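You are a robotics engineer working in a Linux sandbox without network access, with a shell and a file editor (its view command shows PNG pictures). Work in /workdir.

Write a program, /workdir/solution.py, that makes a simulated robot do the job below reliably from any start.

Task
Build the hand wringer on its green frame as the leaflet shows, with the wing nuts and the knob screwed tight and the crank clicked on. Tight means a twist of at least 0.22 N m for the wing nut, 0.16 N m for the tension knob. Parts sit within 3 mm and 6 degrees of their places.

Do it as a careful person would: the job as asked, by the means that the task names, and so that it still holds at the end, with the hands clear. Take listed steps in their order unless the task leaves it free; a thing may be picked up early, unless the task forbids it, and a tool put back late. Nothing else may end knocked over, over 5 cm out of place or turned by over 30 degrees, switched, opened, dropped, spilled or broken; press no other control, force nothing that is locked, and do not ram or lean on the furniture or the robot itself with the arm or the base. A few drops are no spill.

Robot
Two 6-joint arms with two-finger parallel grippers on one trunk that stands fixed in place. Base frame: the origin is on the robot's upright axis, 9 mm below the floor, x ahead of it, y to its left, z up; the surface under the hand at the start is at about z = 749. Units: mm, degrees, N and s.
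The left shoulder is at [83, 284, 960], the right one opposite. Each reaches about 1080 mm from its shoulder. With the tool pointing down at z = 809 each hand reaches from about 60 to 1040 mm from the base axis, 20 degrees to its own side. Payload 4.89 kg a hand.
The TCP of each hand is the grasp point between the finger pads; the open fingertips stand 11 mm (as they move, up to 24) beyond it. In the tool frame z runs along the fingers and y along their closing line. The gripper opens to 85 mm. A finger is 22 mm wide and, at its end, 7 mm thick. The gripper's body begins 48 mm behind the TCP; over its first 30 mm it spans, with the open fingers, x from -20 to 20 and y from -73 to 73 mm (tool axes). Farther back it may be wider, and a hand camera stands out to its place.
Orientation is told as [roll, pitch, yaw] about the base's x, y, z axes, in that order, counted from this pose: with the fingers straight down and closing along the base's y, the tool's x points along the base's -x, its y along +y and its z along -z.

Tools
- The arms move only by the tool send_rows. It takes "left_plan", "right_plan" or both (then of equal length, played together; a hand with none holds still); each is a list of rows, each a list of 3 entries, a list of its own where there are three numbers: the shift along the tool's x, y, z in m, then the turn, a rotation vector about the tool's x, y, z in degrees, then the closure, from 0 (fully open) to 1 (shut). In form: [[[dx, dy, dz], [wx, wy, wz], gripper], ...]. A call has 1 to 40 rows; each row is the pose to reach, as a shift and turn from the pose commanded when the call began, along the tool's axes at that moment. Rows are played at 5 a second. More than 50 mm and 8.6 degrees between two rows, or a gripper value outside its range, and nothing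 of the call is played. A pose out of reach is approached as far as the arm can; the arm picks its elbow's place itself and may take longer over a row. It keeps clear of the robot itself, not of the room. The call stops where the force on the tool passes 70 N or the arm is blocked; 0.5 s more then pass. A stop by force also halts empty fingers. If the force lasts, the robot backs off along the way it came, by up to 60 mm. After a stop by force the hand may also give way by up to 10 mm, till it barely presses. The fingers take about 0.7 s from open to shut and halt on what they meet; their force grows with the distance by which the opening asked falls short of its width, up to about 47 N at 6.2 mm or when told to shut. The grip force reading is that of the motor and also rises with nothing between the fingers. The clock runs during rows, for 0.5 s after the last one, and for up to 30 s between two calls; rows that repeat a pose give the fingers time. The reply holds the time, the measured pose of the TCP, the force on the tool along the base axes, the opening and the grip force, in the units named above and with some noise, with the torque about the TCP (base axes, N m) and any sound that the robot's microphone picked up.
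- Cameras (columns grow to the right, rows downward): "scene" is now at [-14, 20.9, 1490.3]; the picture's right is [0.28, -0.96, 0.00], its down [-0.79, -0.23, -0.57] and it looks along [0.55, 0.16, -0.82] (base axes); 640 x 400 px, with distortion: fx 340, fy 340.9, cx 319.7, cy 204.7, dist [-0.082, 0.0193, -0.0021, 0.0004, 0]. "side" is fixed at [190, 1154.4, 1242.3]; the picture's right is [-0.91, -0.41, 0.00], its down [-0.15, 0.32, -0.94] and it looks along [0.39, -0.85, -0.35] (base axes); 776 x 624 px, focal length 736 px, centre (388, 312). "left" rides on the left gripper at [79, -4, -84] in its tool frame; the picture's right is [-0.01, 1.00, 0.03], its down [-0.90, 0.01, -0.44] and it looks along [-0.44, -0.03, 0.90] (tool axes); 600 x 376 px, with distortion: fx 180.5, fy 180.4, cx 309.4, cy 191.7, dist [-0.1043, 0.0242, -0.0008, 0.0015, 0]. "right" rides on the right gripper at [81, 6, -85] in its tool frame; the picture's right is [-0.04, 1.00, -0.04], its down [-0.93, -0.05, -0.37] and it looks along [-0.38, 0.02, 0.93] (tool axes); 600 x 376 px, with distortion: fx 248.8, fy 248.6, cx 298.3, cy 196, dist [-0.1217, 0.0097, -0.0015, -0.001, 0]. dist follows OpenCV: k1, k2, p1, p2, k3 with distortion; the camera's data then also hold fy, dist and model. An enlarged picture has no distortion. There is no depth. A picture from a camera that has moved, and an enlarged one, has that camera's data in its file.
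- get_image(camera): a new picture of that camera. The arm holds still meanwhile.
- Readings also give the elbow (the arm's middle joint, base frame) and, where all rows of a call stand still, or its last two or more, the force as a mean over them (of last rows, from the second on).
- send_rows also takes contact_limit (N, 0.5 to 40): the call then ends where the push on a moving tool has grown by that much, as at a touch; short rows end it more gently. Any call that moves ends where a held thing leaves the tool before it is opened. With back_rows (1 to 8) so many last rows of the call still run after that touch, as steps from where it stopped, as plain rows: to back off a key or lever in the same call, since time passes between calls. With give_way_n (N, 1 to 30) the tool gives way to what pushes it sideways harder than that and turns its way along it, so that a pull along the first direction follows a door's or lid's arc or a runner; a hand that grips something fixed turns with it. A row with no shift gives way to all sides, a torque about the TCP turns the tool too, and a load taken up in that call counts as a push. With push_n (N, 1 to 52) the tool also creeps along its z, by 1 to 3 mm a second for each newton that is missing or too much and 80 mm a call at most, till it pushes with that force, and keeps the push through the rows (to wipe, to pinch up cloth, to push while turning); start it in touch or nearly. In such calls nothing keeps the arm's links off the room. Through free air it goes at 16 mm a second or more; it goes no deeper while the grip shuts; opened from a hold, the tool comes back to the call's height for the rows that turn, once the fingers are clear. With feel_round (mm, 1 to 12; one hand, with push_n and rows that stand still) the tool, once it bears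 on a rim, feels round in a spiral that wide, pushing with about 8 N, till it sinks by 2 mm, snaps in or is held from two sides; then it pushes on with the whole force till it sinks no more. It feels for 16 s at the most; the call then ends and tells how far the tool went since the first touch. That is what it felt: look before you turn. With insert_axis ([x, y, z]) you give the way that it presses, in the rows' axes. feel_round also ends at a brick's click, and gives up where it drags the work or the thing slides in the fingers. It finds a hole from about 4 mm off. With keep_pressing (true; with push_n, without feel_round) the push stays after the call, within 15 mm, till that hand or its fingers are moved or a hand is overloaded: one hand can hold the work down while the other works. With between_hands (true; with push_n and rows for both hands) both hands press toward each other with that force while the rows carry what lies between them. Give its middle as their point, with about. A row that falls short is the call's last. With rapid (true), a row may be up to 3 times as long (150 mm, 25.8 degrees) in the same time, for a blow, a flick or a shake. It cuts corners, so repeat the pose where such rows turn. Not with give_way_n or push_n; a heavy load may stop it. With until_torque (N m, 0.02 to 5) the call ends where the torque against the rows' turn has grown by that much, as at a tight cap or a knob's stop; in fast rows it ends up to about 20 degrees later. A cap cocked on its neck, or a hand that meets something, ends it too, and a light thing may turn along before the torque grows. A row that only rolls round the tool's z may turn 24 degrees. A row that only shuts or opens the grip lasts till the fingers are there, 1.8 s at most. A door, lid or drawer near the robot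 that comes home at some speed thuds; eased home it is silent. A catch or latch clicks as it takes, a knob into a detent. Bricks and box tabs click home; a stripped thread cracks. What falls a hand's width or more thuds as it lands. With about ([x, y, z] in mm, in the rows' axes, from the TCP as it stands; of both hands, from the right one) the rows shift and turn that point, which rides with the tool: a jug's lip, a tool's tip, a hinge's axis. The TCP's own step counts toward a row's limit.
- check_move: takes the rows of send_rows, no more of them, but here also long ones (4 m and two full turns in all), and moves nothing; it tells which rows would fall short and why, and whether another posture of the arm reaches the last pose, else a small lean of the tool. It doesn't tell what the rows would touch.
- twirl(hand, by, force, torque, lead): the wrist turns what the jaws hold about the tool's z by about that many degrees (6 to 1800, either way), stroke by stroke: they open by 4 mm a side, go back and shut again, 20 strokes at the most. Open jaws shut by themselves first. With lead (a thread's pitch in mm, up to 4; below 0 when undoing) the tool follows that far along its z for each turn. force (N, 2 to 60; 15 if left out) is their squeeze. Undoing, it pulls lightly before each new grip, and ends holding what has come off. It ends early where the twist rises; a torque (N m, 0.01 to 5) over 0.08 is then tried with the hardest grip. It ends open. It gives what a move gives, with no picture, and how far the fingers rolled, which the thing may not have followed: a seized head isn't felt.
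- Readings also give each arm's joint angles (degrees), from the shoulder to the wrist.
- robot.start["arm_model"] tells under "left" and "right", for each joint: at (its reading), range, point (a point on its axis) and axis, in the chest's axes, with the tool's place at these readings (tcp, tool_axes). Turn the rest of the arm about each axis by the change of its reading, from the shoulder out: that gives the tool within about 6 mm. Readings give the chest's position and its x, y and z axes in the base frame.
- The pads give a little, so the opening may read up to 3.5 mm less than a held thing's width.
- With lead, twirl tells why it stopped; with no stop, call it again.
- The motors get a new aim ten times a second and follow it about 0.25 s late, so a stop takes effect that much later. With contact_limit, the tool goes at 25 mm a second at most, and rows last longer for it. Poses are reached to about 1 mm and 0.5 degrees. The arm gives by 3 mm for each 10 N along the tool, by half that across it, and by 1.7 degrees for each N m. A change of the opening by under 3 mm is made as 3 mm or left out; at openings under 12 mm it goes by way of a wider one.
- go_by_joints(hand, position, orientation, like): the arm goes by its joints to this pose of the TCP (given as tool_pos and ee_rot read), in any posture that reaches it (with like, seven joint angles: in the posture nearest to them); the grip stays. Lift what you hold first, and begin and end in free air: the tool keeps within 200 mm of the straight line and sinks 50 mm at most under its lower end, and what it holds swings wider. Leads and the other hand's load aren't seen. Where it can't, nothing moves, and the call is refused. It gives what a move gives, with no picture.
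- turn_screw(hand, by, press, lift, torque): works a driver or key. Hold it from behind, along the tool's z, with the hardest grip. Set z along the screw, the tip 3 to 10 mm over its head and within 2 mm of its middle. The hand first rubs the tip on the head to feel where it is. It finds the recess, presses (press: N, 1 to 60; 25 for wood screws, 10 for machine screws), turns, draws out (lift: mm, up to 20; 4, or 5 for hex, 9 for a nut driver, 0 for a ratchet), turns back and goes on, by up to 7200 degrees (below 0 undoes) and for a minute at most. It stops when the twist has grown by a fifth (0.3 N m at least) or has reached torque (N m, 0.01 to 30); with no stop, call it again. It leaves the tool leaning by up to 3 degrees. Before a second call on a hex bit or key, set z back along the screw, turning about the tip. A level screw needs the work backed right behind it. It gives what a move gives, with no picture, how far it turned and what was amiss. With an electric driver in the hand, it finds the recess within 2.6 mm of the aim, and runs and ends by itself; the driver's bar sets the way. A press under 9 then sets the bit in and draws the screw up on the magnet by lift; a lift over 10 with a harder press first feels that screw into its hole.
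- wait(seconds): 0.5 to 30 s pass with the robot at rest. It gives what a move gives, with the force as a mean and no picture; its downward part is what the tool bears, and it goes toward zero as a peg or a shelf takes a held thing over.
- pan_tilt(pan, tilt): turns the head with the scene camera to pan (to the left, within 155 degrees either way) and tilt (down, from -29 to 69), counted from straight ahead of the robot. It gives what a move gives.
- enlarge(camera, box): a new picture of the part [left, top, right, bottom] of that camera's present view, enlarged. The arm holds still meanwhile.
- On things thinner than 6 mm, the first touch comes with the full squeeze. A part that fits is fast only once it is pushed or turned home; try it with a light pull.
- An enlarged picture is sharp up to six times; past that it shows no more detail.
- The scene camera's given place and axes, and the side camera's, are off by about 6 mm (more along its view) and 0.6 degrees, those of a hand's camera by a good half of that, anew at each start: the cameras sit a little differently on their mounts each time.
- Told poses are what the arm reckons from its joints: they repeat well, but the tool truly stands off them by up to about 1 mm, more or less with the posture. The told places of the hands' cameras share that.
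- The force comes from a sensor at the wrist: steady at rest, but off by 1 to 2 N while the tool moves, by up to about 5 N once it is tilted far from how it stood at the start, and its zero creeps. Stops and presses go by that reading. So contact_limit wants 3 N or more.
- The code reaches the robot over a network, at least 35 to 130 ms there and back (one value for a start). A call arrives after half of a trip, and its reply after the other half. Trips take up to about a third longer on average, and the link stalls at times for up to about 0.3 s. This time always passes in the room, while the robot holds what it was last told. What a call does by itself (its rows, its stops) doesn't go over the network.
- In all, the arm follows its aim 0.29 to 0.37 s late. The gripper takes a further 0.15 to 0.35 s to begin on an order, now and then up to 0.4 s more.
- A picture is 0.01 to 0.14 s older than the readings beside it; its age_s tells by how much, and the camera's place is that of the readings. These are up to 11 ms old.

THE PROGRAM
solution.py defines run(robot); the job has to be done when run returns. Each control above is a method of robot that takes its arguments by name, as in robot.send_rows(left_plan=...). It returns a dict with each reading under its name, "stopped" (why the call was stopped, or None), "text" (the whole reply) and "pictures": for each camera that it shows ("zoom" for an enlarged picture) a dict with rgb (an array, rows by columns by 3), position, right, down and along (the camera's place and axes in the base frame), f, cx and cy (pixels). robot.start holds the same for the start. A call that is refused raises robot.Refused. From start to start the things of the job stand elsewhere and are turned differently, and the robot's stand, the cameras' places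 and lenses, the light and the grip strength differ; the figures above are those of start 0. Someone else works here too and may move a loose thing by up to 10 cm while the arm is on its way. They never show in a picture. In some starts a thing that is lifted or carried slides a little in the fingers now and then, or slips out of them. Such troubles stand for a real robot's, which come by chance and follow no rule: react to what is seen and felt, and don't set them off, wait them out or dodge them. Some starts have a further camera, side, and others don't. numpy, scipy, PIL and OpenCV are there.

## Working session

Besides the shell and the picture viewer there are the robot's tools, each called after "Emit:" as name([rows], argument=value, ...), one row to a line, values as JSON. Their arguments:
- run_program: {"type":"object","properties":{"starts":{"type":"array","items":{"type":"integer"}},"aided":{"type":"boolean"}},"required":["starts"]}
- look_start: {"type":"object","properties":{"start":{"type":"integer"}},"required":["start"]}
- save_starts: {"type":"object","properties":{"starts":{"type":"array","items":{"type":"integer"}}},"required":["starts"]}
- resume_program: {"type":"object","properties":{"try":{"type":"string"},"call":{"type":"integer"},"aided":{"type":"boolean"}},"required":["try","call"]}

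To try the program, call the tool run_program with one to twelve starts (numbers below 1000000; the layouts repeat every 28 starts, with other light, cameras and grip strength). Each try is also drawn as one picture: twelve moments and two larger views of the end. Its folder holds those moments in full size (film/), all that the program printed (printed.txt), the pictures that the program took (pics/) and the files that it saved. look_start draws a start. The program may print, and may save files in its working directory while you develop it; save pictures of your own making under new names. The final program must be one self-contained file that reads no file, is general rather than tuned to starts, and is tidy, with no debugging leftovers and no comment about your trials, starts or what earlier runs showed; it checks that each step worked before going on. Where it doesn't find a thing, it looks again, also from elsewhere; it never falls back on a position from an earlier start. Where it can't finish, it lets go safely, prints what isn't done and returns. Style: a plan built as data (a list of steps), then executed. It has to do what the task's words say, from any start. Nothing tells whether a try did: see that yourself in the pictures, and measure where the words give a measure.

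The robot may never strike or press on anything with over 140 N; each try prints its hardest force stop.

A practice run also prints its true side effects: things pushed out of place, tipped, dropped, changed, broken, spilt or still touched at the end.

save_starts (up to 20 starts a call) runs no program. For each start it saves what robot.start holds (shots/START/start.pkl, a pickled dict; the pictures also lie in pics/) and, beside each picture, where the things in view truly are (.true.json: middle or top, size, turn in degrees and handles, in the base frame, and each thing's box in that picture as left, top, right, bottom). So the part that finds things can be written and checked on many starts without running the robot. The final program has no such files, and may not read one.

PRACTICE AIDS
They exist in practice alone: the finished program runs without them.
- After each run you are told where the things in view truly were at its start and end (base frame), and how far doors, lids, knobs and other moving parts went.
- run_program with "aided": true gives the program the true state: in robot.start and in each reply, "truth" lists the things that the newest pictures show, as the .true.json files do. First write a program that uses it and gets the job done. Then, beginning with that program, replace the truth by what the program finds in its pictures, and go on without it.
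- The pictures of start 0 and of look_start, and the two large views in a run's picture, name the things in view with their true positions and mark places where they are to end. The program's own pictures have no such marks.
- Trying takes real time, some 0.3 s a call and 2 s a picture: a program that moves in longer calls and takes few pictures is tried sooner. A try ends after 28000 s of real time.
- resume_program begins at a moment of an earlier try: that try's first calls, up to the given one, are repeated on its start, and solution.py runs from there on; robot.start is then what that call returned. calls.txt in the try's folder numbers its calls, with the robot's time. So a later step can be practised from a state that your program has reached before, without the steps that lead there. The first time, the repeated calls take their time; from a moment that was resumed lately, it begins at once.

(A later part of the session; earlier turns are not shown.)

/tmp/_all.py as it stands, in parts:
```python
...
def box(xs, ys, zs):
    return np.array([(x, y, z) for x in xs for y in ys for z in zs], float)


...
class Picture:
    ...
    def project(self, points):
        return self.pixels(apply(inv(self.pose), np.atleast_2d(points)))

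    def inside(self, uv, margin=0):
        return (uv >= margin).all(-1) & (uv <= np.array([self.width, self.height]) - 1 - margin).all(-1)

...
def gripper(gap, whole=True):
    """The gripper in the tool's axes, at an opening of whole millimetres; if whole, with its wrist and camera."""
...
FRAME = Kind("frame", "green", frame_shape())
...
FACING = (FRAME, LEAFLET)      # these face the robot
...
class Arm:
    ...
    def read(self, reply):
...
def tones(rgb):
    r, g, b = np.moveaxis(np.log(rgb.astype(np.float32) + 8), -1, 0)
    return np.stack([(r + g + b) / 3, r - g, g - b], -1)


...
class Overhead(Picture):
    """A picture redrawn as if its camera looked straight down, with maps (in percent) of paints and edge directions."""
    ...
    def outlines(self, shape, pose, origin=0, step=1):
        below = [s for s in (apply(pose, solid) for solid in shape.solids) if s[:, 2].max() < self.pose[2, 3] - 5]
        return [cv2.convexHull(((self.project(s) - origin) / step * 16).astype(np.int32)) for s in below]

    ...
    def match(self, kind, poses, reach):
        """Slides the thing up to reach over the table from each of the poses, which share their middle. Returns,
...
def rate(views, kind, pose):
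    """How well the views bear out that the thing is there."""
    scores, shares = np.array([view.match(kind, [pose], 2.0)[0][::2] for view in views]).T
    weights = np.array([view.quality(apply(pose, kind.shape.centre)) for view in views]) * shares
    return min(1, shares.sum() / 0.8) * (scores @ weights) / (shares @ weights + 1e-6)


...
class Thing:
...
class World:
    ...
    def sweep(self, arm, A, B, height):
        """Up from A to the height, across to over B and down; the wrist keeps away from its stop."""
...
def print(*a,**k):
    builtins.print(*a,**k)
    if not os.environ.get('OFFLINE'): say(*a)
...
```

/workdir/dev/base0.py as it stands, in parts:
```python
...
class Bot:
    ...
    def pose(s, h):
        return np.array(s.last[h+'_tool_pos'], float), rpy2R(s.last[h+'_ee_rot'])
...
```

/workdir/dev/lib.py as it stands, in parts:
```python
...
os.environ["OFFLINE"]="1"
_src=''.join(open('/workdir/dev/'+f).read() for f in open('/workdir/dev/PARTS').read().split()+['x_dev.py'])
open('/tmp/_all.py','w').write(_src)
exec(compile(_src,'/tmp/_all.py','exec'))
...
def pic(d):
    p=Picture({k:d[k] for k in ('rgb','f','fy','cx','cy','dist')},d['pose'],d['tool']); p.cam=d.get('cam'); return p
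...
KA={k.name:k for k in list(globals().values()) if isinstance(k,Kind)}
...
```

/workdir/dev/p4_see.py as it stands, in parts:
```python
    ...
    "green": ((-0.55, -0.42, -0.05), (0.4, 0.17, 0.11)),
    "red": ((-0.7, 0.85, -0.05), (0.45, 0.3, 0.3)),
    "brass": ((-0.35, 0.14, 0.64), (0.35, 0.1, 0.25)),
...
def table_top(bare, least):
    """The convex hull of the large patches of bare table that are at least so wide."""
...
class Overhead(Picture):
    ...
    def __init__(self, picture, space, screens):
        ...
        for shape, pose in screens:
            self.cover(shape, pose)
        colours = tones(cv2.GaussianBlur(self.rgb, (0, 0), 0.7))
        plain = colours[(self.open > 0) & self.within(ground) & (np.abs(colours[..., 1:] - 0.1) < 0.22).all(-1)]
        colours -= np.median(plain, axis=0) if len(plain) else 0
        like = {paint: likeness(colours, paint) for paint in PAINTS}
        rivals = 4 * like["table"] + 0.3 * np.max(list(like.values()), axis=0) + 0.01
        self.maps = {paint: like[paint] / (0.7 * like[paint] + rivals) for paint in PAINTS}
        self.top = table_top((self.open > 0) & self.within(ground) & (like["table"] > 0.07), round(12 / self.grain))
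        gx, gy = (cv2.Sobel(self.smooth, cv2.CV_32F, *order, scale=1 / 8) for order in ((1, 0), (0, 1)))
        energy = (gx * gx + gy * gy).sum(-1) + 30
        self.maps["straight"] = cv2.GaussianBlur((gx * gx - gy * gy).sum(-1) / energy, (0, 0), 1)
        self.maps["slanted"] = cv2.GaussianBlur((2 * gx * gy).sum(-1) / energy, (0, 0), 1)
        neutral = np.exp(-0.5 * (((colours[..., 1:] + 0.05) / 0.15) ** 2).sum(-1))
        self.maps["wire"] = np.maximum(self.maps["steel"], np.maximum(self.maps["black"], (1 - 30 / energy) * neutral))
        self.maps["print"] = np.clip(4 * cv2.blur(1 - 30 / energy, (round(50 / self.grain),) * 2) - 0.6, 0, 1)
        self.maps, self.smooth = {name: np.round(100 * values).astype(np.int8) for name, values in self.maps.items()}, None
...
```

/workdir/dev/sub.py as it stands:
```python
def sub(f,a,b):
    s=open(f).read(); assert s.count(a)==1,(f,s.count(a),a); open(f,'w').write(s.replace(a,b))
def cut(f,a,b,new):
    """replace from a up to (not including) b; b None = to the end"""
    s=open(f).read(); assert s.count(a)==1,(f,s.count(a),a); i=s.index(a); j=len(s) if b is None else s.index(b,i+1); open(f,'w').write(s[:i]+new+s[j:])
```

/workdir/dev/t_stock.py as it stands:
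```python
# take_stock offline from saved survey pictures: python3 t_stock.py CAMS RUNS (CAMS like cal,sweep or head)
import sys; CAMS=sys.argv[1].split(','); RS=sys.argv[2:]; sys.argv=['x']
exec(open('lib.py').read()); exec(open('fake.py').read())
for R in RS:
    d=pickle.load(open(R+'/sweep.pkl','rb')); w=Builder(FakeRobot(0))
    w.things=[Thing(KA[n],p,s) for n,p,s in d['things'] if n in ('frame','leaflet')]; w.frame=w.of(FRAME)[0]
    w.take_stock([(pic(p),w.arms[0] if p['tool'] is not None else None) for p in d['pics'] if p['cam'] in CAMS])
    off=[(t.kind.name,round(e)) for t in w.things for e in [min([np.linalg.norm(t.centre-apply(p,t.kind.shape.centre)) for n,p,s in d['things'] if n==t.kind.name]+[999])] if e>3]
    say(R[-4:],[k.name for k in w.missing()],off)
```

```bash
cd /workdir/dev && cat > t_col2.py <<'E'
import sys; ARG=sys.argv[1:]; sys.argv=['x']
exec(open('lib.py').read())
by={}
for f in sorted(glob.glob('../runs/0[345]*/sweep.pkl')): by[int(f.split('start')[1].split('/')[0])]=f
out=[]
for s,f in sorted(by.items())[int(ARG[0])::2]:
    d=pickle.load(open(f,'rb'))
    if 'things' not in d: continue
    things=[Thing(KA[t[0]],t[1]) for t in d['things']]; F=[t for t in things if t.kind is FRAME][0]
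    space=box((-370,340),(-660,620),(0,110))+F.pose[:3,3]; acc={}; views=[]
    for dd in [p for p in d['pics'] if p['cam']=='sweep'][:6]:
        p=pic(dd); v=Overhead(p,space,[(gripper(85,False),p.tool)]+[(t.kind.shape,t.pose) for t in things if t.kind in FACING]); views.append(v)
        c=tones(cv2.GaussianBlur(v.rgb,(0,0),.7)); m=(v.maps['table']>17)&(v.open*v.top>0)
        if m.sum()<3000: continue
        c=c-np.median(c[m],0)
        for i,t in enumerate(things):
            if t.kind in FACING or not p.inside(p.project(t.corners),3).all(): continue
            ps=t.kind.paints.split()
            for name in set(ps):
                m=np.zeros(v.open.shape,np.uint8)
                for k,o in enumerate(v.outlines(t.kind.shape,t.pose)):
                    if ps[min(k,len(ps)-1)]==name: cv2.fillConvexPoly(m,o,1,shift=4)
                px=c[(cv2.erode(m,None)>0)&(v.open>0)]
                if len(px)>15: acc.setdefault(i,{}).setdefault(name,[]).append(np.median(px,0))
    for i,a in acc.items(): out.append((s,things[i].kind.name,{n:np.mean(x,0) for n,x in a.items()},rate(views,things[i].kind,things[i].pose)))
pickle.dump(out,open('/tmp/col%s.pkl'%ARG[0],'wb'))
E
(timeout 560 python3 t_col2.py 0 & timeout 560 python3 t_col2.py 1; wait) 2>&1 | tail -5; cat > t_col3.py <<'E'
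import pickle,numpy as np
np.set_printoptions(precision=2,suppress=True,linewidth=200)
D=pickle.load(open('/tmp/col0.pkl','rb'))+pickle.load(open('/tmp/col1.pkl','rb')); print(len({d[0] for d in D}),'starts')
for k in sorted({d[1] for d in D}):
    R=[d for d in D if d[1]==k]; sc=sorted((round(float(d[3]),2),d[0]) for d in R); print(k,len(R),'score median',sc[len(sc)//2][0],'lowest',sc[:5])
    for n in R[0][2]:
        M=np.array([d[2][n] for d in R if n in d[2]]); print('    ',n,*np.percentile(M,(0,5,50,95,100),axis=0).T)
E
python3 t_col3.py
```

```text
119 starts
coil spring 238 score median 0.56 lowest [(0.44, 347), (0.47, 115), (0.47, 216), (0.47, 216), (0.47, 344)]
     wire [-0.76 -0.59 -0.39 -0.2   0.07] [-0.09 -0.07 -0.02  0.01  0.03] [-0.21 -0.15 -0.06 -0.01  0.02]
cradle 111 score median 0.09 lowest [(-0.02, 270), (0.02, 349), (0.02, 352), (0.03, 343), (0.04, 32)]
     wood [-1.   -0.82 -0.67 -0.54 -0.4 ] [-0.02 -0.01  0.01  0.03  0.06] [-0.11 -0.05  0.    0.04  0.09]
crank 119 score median 0.75 lowest [(0.6, 219), (0.63, 213), (0.64, 220), (0.64, 353), (0.65, 294)]
     red [-1.13 -0.98 -0.77 -0.57 -0.48] [0.67 0.72 0.88 1.09 1.25] [-0.57 -0.34  0.03  0.36  0.51]
     wood [-0.57 -0.49 -0.3  -0.1  -0.03] [0.1  0.13 0.19 0.26 0.32] [0.06 0.18 0.32 0.46 0.53]
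dark bearing block 238 score median 0.62 lowest [(0.4, 212), (0.41, 296), (0.41, 349), (0.42, 237), (0.42, 240)]
     brown [-1.3  -1.16 -0.91 -0.59 -0.07] [-0.02  0.11  0.22  0.33  0.42] [-0.16 -0.09  0.03  0.15  0.21]
drip pan 119 score median 0.7 lowest [(0.55, 252), (0.58, 33), (0.58, 251), (0.58, 332), (0.59, 341)]
     steel [-0.54 -0.39 -0.13  0.09  0.29] [-0.1  -0.09 -0.05 -0.01 -0.  ] [-0.25 -0.21 -0.11 -0.06 -0.04]
feed board 215 score median 0.78 lowest [(0.48, 253), (0.55, 294), (0.59, 294), (0.63, 207), (0.64, 213)]
     wood [-0.52 -0.4  -0.18 -0.03  0.06] [0.07 0.1  0.16 0.25 0.3 ] [0.06 0.12 0.27 0.45 0.54]
gear guard 119 score median 0.8 lowest [(0.61, 213), (0.68, 209), (0.68, 223), (0.68, 237), (0.68, 293)]
     red [-1.34 -1.09 -0.72 -0.26  0.03] [0.39 0.52 0.83 1.12 1.26] [-0.37 -0.31 -0.    0.28  0.45]
grey roller 49 score median 0.65 lowest [(0.4, 252), (0.53, 33), (0.54, 341), (0.56, 270), (0.58, 201)]
     steel [-0.58 -0.46 -0.33 -0.17 -0.12] [-0.13 -0.1  -0.06 -0.02 -0.01] [-0.26 -0.25 -0.14 -0.08 -0.03]
     grey [-0.63 -0.52 -0.38 -0.24 -0.2 ] [-0.13 -0.1  -0.06 -0.02 -0.01] [-0.26 -0.25 -0.14 -0.08 -0.03]
pale bearing block 238 score median 0.61 lowest [(0.3, 253), (0.36, 225), (0.43, 281), (0.44, 255), (0.44, 279)]
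     wood [-0.9  -0.64 -0.35 -0.16 -0.03] [0.07 0.11 0.18 0.27 0.63] [-0.04  0.12  0.24  0.39  0.53]
pressure bar 81 score median 0.76 lowest [(0.55, 303), (0.6, 32), (0.61, 31), (0.62, 340), (0.63, 225)]
     brown [-1.15 -1.04 -0.84 -0.54 -0.2 ] [0.08 0.19 0.28 0.41 0.46] [-0.16 -0.12  0.08  0.24  0.31]
tension knob 118 score median 0.61 lowest [(0.45, 208), (0.47, 347), (0.49, 254), (0.49, 354), (0.5, 302)]
     black [-1.43 -1.37 -1.14 -0.88 -0.79] [-0.07 -0.04 -0.    0.03  0.06] [-0.25 -0.14 -0.06  0.    0.04]
     steel [-0.77 -0.71 -0.54 -0.34 -0.17] [-0.09 -0.05 -0.02  0.02  0.03] [-0.19 -0.13 -0.05  0.01  0.04]
top bridge 115 score median 0.79 lowest [(0.75, 228), (0.75, 242), (0.75, 254), (0.75, 340), (0.75, 349)]
     green [-0.75 -0.63 -0.44 -0.22 -0.12] [-0.53 -0.44 -0.33 -0.26 -0.22] [-0.18 -0.14 -0.01  0.07  0.14]
white roller 60 score median 0.66 lowest [(0.46, 299), (0.47, 252), (0.53, 270), (0.55, 33), (0.56, 203)]
     steel [-0.04  0.04  0.19  0.37  0.44] [-0.12 -0.08 -0.03  0.01  0.02] [-0.23 -0.19 -0.1  -0.04  0.  ]
     white [-0.04  0.04  0.19  0.37  0.42] [-0.12 -0.08 -0.03  0.01  0.02] [-0.24 -0.19 -0.09 -0.04  0.01]
wing nut 238 score median 0.67 lowest [(0.4, 231), (0.42, 225), (0.45, 236), (0.45, 350), (0.46, 213)]
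     brass [-0.7  -0.59 -0.3   0.09  0.34] [-0.04  0.01  0.11  0.21  0.28] [0.05 0.3  0.63 0.95 1.1 ]
wooden stand 119 score median 0.8 lowest [(0.71, 213), (0.71, 253), (0.72, 236), (0.72, 237), (0.72, 247)]
     wood [-0.58 -0.42 -0.22 -0.06  0.01] [0.06 0.1  0.16 0.23 0.27] [0.04 0.11 0.21 0.35 0.43]
```

```bash
cd /workdir && grep -H "^ inspect" runs/0[45]*/log.txt | python3 -c "
import sys,re
n=0
for l in sys.stdin:
    m=re.match(r'runs/(\S+)/log.txt: inspect ([a-z ]+) (-?[\d.]+) (-?[\d.]+) (.*)',l); n+=1
    r,k,su,sc=m[1],m[2],float(m[3]),float(m[4]); rg=0.1*(k=='coil spring')
    if su>0.6 and (sc+rg<=0.47 or su+2*sc+rg<1.6): print(r,k,su,sc,re.sub(' +',' ',m[5])[:90])
print(n)"; grep -n "ragged" dev/p2_parts.py | cut -c1-200
```

```text
040_start246 wing nut 0.61 0.22 [ 600.84 -235.98 758.92] [0.18 0. 0.98] TRUE[ 65.1 526.1 -1.9]
040_start251 pale bearing block 0.87 0.41 [529.68 61.03 747.99] [ 0. -0. -1.] TRUE[-58.7 12. 124. ]
040_start251 pale bearing block 0.88 0.38 [529.88 60.94 748.11] [ 0. 0. -1.] TRUE[-59.9 12.1 124.9]
040_start251 pale bearing block 0.86 0.36 [529.81 60.95 748.13] [ 0. -0. -1.] TRUE[-58.8 11.1 123.9]
040_start251 pale bearing block 0.87 0.37 [529.7 61.03 747.98] [ 0. -0. -1.] TRUE[-58.7 10. 124. ]
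040_start251 pale bearing block 0.89 0.39 [530.15 61.21 748.32] [ 0. -0. -1.] TRUE[ 70.9 237.8 57.7]
040_start251 pale bearing block 0.89 0.36 [529.74 60.97 747.89] [ 0. -0. -1.] TRUE[-57.7 11. 124.1]
040_start251 pale bearing block 0.9 0.37 [529.82 60.91 748.02] [ 0. -0. -1.] TRUE[-57.8 11.1 124. ]
040_start251 pale bearing block 0.78 0.37 [529.7 61.23 748.05] [ 0. 0. -1.] TRUE[-45.7 38.8 124. ]
040_start251 pale bearing block 0.88 0.37 [529.8 61.08 748.04] [ 0. -0. -1.] TRUE[-57.8 10.9 124. ]
041_start257 pressure bar 0.79 0.29 [589.9 128.88 773.2 ] [-0.7 -0.01 -0.72] TRUE[-16.9 8.1 156.8]
041_start257 pressure bar 0.8 0.33 [588.62 145.13 771.65] [-0.82 -0.02 -0.57] TRUE[-15.6 -8.1 158.3]
041_start257 pressure bar 0.83 0.38 [543.92 134.83 753.86] [-0.12 -0. 0.99] TRUE[ 29.1 2.2 176.1]
041_start257 pressure bar 0.78 0.3 [591.29 151.62 773. ] [-0.73 -0.01 -0.68] TRUE[-18.3 -14.6 157. ]
041_start257 pressure bar 0.76 0.22 [561.36 141.26 761.14] [-0.05 -0.04 1. ] TRUE[ 11.6 -4.3 168.9]
041_start264 pressure bar 0.61 0.36 [728.18 286.9 753.34] [ 0.45 -0.02 0.89] TRUE[ 39.8 -17.9 75.7]
041_start264 pressure bar 0.64 0.47 [723.41 218.21 752.82] [0.52 0. 0.85] TRUE[44.6 50.8 76.2]
486
162:    ragged: float = 0.0           # the share of its outline that shows no edge
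206:    count=2, twins=spins(30, 28), tumbled=[turn(x=90)], raised=1.0, round=True, ragged=0.15,
```

```bash
cd /workdir/dev && python3 - <<'E'
import pickle,numpy as np
np.set_printoptions(precision=2,suppress=True,linewidth=200)
D=pickle.load(open('/tmp/col0.pkl','rb'))+pickle.load(open('/tmp/col1.pkl','rb'))
for k in ('pale bearing block','dark bearing block','wing nut','feed board','crank','gear guard'):
    print(k)
    for d in sorted((d for d in D if d[1]==k),key=lambda d:d[3])[:9 if 'block' in k or 'nut' in k else 5]: print('  ',d[0],round(float(d[3]),2),*d[2].values())
E
grep -H "^weak\|^survey \['" ../runs/0[45]*/log.txt | sed 's/..\/runs\///; s/\/log.txt//' | head -50
```

```text
pale bearing block
   253 0.3 [-0.53  0.63  0.05]
   225 0.36 [-0.65  0.57  0.32]
   281 0.43 [-0.45  0.56 -0.04]
   279 0.44 [-0.9   0.2   0.23]
   255 0.44 [-0.48  0.11  0.4 ]
   282 0.47 [-0.79  0.23  0.19]
   244 0.48 [-0.9  0.2  0.2]
   32 0.48 [-0.55  0.22  0.32]
   228 0.48 [-0.58  0.25  0.09]
dark bearing block
   212 0.4 [-0.32  0.03 -0.16]
   296 0.41 [-0.07 -0.02 -0.08]
   349 0.41 [-0.68  0.15 -0.09]
   293 0.42 [-0.75  0.13 -0.07]
   240 0.42 [-0.62  0.13 -0.05]
   237 0.42 [-0.66  0.15 -0.06]
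   33 0.43 [-0.89  0.11  0.1 ]
   352 0.43 [-0.28  0.01 -0.11]
   255 0.44 [-0.73  0.11  0.09]
wing nut
   231 0.4 [ 0.02 -0.02  0.05]
   225 0.42 [0.   0.04 0.15]
   350 0.45 [-0.55  0.24  0.34]
   236 0.45 [-0.03  0.08  0.19]
   213 0.46 [-0.37  0.09  0.47]
   281 0.48 [0.16 0.01 0.21]
   279 0.5 [-0.08  0.01  0.3 ]
   348 0.5 [-0.05 -0.04  0.27]
   319 0.52 [-0.01 -0.02  0.38]
feed board
   253 0.48 [-0.4   0.25  0.47]
   294 0.55 [-0.19  0.19  0.09]
   294 0.59 [-0.31  0.23  0.09]
   207 0.63 [-0.2   0.08  0.37]
   213 0.64 [-0.28  0.13  0.31]
crank
   219 0.6 [-0.83  0.93  0.43] [-0.27  0.23  0.52]
   213 0.63 [-0.6   0.67 -0.04] [-0.25  0.14  0.19]
   220 0.64 [-0.97  0.78  0.49] [-0.44  0.14  0.5 ]
   353 0.64 [-1.02  0.86  0.51] [-0.45  0.19  0.45]
   294 0.65 [-0.87  1.09  0.02] [-0.26  0.26  0.34]
gear guard
   213 0.61 [-0.89  0.64  0.2 ]
   237 0.68 [-0.59  0.8   0.1 ]
   209 0.68 [-0.75  0.79 -0.05]
   223 0.68 [-0.97  0.63  0.28]
   293 0.68 [-0.87  0.94  0.39]
046_start115:weak leaflet 0.39
046_start115:weak coil spring 0.47
046_start270:weak leaflet 0.39
046_start5033:weak leaflet 0.4
046_start5044:weak leaflet 0.39
047_start270:weak leaflet 0.39
047_start273:weak leaflet 0.43
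047_start274:weak leaflet 0.42
047_start275:weak leaflet 0.45
047_start275:weak coil spring 0.49
047_start276:weak leaflet 0.47
047_start277:weak leaflet 0.4
047_start5033:weak leaflet 0.41
047_start5044:weak leaflet 0.37
047_start5044:weak coil spring 0.49
048_start273:weak leaflet 0.43
048_start278:weak leaflet 0.42
048_start279:weak leaflet 0.43
048_start279:weak pale bearing block 0.42
048_start280:weak leaflet 0.33
048_start281:weak leaflet 0.41
048_start281:weak wing nut 0.48
048_start282:weak leaflet 0.4
048_start282:weak pale bearing block 0.43
048_start283:weak leaflet 0.45
048_start283:weak dark bearing block 0.45
048_start301:weak leaflet 0.34
050_start292:weak leaflet 0.42
050_start293:weak leaflet 0.4
050_start293:weak dark bearing block 0.45
050_start294:weak leaflet 0.36
050_start295:weak leaflet 0.41
050_start296:weak leaflet 0.47
050_start297:weak leaflet 0.47
050_start298:weak leaflet 0.43
050_start299:weak leaflet 0.42
050_start299:weak white roller 0.45
051_start296:weak leaflet 0.47
051_start297:weak leaflet 0.47
051_start298:weak leaflet 0.43
051_start299:weak leaflet 0.42
051_start299:weak white roller 0.45
051_start300:weak leaflet 0.4
051_start302:weak leaflet 0.41
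051_start302:weak tension knob 0.5
051_start303:weak leaflet 0.4
051_start304:weak leaflet 0.43
054_start319:weak leaflet 0.36
054_start324:weak leaflet 0.44
054_start325:weak leaflet 0.47
```

```bash
cd /workdir/dev && PYTHONPATH=. python3 - <<'E'
from sub import *
sub('p4_see.py','''    "red": ((-0.7, 0.85, -0.05), (0.45, 0.3, 0.3)),''','''    "red": ((-0.75, 0.88, 0.1), (0.45, 0.27, 0.5)),''')
sub('p4_see.py','''        self.top = table_top(''','''        self.maps["wood"] = np.maximum(self.maps["wood"], 0.75 * self.maps["brass"])      # wood may be as yellow
        self.top = table_top(''')
E
python3 t_385.py 2>&1 | cut -c1-200 | head -8
python3 - <<'E' > /tmp/runs.txt
import glob
by={}
for f in sorted(glob.glob('../runs/0[345]*/sweep.pkl')): by[int(f.split('start')[1].split('/')[0])]=f[:-10]
print('\n'.join(v for k,v in sorted(by.items())))
E
wc -l /tmp/runs.txt
(python3 t_stock.py cal,sweep $(awk 'NR%2' /tmp/runs.txt) > /tmp/s0.txt 2>&1 &  python3 t_stock.py cal,sweep $(awk 'NR%2==0' /tmp/runs.txt) > /tmp/s1.txt 2>&1; wait); cat /tmp/s0.txt /tmp/s1.txt | grep -c "\[\] \[\]";  cat /tmp/s0.txt /tmp/s1.txt | grep -v "\[\] \[\]"
```

```text
pads left 0.87 [-3.72  2.08  1.56 -0.13  0.35  0.34]
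 sightings crank [(np.float64(0.7), [716.0, 61.0]), (np.float64(0.7), [716.0, 61.0]), (np.float64(0.31), [487.0, -131.0]), (np.float64(0.22), [882.0, 76.0])]
  best pose [(0, np.float64(0.27), np.float64(0.2), [0.0, 0.0, -1.0]), (0, np.float64(0.36), np.float64(0.3), [-0.0, 0.0, -1.0]), (270, np.float64(0.92), np.float64(0.7), [-0.0, 0.0, 1.0]), (272, np.f
 inspect crank 0.92 0.7 [715.96  60.85 761.05] [-0.  0.  1.] 
sure 0.8225015622998351
0 [-1.15  1.04  1.18] [157.  44.   3.] {'red': 60, 'brass': 3, 'wood': 8, 'brown': 1}
1 [-0.88  0.97  0.94] [170.  51.  12.] {'red': 80, 'brass': 4, 'wood': 8, 'brown': 1}
2 [-0.19  0.15  0.72] [176.  135.   56.5] {'red': 4, 'brass': 97, 'wood': 74, 'brown': 0}
119 /tmp/runs.txt
Still running in the background as job /tmp/bash_jobs.1000/6aed933b573f (pid 25822).
```

```bash
ls /tmp/bash_jobs.1000/6aed933b573f; wc -l /tmp/s0.txt /tmp/s1.txt; cat /tmp/s0.txt /tmp/s1.txt | grep -c "\[\] \[\]";  cat /tmp/s0.txt /tmp/s1.txt | grep -v "\[\] \[\]" | cut -c1-200; pgrep -fa t_stock | cut -c1-60
```

```text
pid
rc
stderr
stdout
waiter
  87 /tmp/s0.txt
  82 /tmp/s1.txt
 169 total
110
weak coil spring 0.47
t115 [] [('crank', 4)]
weak coil spring 0.49
weak coil spring 0.5
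weak dark bearing block 0.46
weak coil spring 0.48
weak dark bearing block 0.45
weak pale bearing block 0.47
weak pale bearing block 0.5
weak dark bearing block 0.44
weak white roller 0.49
weak pale bearing block 0.5
weak coil spring 0.5
t251 ['coil spring'] []
weak pale bearing block 0.44
t255 ['dark bearing block', 'pale bearing block'] []
weak dark bearing block 0.49
weak pale bearing block 0.49
weak grey roller 0.49
weak coil spring 0.43
t270 ['white roller'] []
weak pale bearing block 0.43
weak dark bearing block 0.43
weak tension knob 0.5
weak white roller 0.48
weak pale bearing block 0.5
weak pale bearing block 0.48
weak tension knob 0.47
weak coil spring 0.44
t349 ['dark bearing block'] []
weak coil spring 0.49
weak coil spring 0.49
rt32 ['pale bearing block'] []
t203 [] [('coil spring', 4)]
weak tension knob 0.47
t212 ['dark bearing block'] []
weak coil spring 0.47
t216 ['tension knob'] []
weak white roller 0.48
weak pale bearing block 0.47
weak white roller 0.43
weak coil spring 0.5
weak wing nut 0.48
weak dark bearing block 0.43
weak pale bearing block 0.45
weak white roller 0.46
weak grey roller 0.39
weak tension knob 0.49
weak coil spring 0.49
weak pale bearing block 0.42
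weak wing nut 0.48
weak dark bearing block 0.45
weak dark bearing block 0.45
weak white roller 0.45
weak coil spring 0.5
weak coil spring 0.49
weak wing nut 0.47
weak dark bearing block 0.43
weak tension knob 0.49
```

```bash
cd /workdir/dev && cp p4_see.py /tmp/p4_new.py && sed "s#open('/workdir/dev/'+f)#open('/workdir/dev_bak_060/'+f)#; s#/tmp/_all.py#/tmp/_old.py#g" lib.py > lib_old.py && sed "s/lib.py/lib_old.py/" t_stock.py > t_stock_old.py && R() { for s in "$@"; do grep "start$s\$" /tmp/runs.txt; done; }; (python3 t_stock_old.py cal,sweep $(R 251 255 270 349 115) > /tmp/o0.txt 2>&1 & python3 t_stock_old.py cal,sweep $(R 32 212 216 203) > /tmp/o1.txt 2>&1; wait); cat /tmp/o0.txt /tmp/o1.txt; for r in $(R 251 255 270 349 32 212 216); do python3 -c "
import pickle,collections
d=pickle.load(open('$r/sweep.pkl','rb')); print('$r',dict(collections.Counter(p['cam'] for p in d['pics'])))"; done
```

```text
weak white roller 0.49
weak pale bearing block 0.5
weak coil spring 0.5
t251 ['coil spring'] []
t255 ['dark bearing block', 'pale bearing block'] []
weak grey roller 0.49
weak coil spring 0.43
t270 ['white roller'] []
t349 ['dark bearing block'] []
weak coil spring 0.47
t115 [] []
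rt32 ['pale bearing block'] []
t212 ['dark bearing block'] []
weak coil spring 0.47
t216 ['tension knob'] []
t203 [] [('coil spring', 4)]
../runs/040_start251 {'scene': 1, 'cal': 8, 'sweep': 12}
../runs/040_start255 {'scene': 1, 'cal': 7, 'sweep': 12}
../runs/047_start270 {'scene': 1, 'cal': 8, 'sweep': 10, 'head': 7}
../runs/058_start349 {'scene': 1, 'cal': 8, 'sweep': 12}
../runs/030_start32 {'scene': 1, 'cal': 8, 'sweep': 12}
../runs/034_start212 {'scene': 1, 'cal': 8, 'sweep': 12}
../runs/034_start216 {'scene': 1, 'cal': 8, 'sweep': 12}
```

```bash
cd /workdir/dev && rm -f lib_old.py t_stock_old.py && python3 strip.py && awk 'length>130' ../solution.py; cp ../solution.py ../final_v6.py && diff ../final_v5.py ../final_v6.py; mkdir -p ../dev_bak_063 && cp p*.py x_*.py ../dev_bak_063/
```

```text
unknown set()
unused set() set()
2535 lines; over 140: []
873c873
<     "red": ((-0.7, 0.85, -0.05), (0.45, 0.3, 0.3)),
---
>     "red": ((-0.75, 0.88, 0.1), (0.45, 0.27, 0.5)),
926a927
>         self.maps["wood"] = np.maximum(self.maps["wood"], 0.75 * self.maps["brass"])      # wood may be as yellow
```

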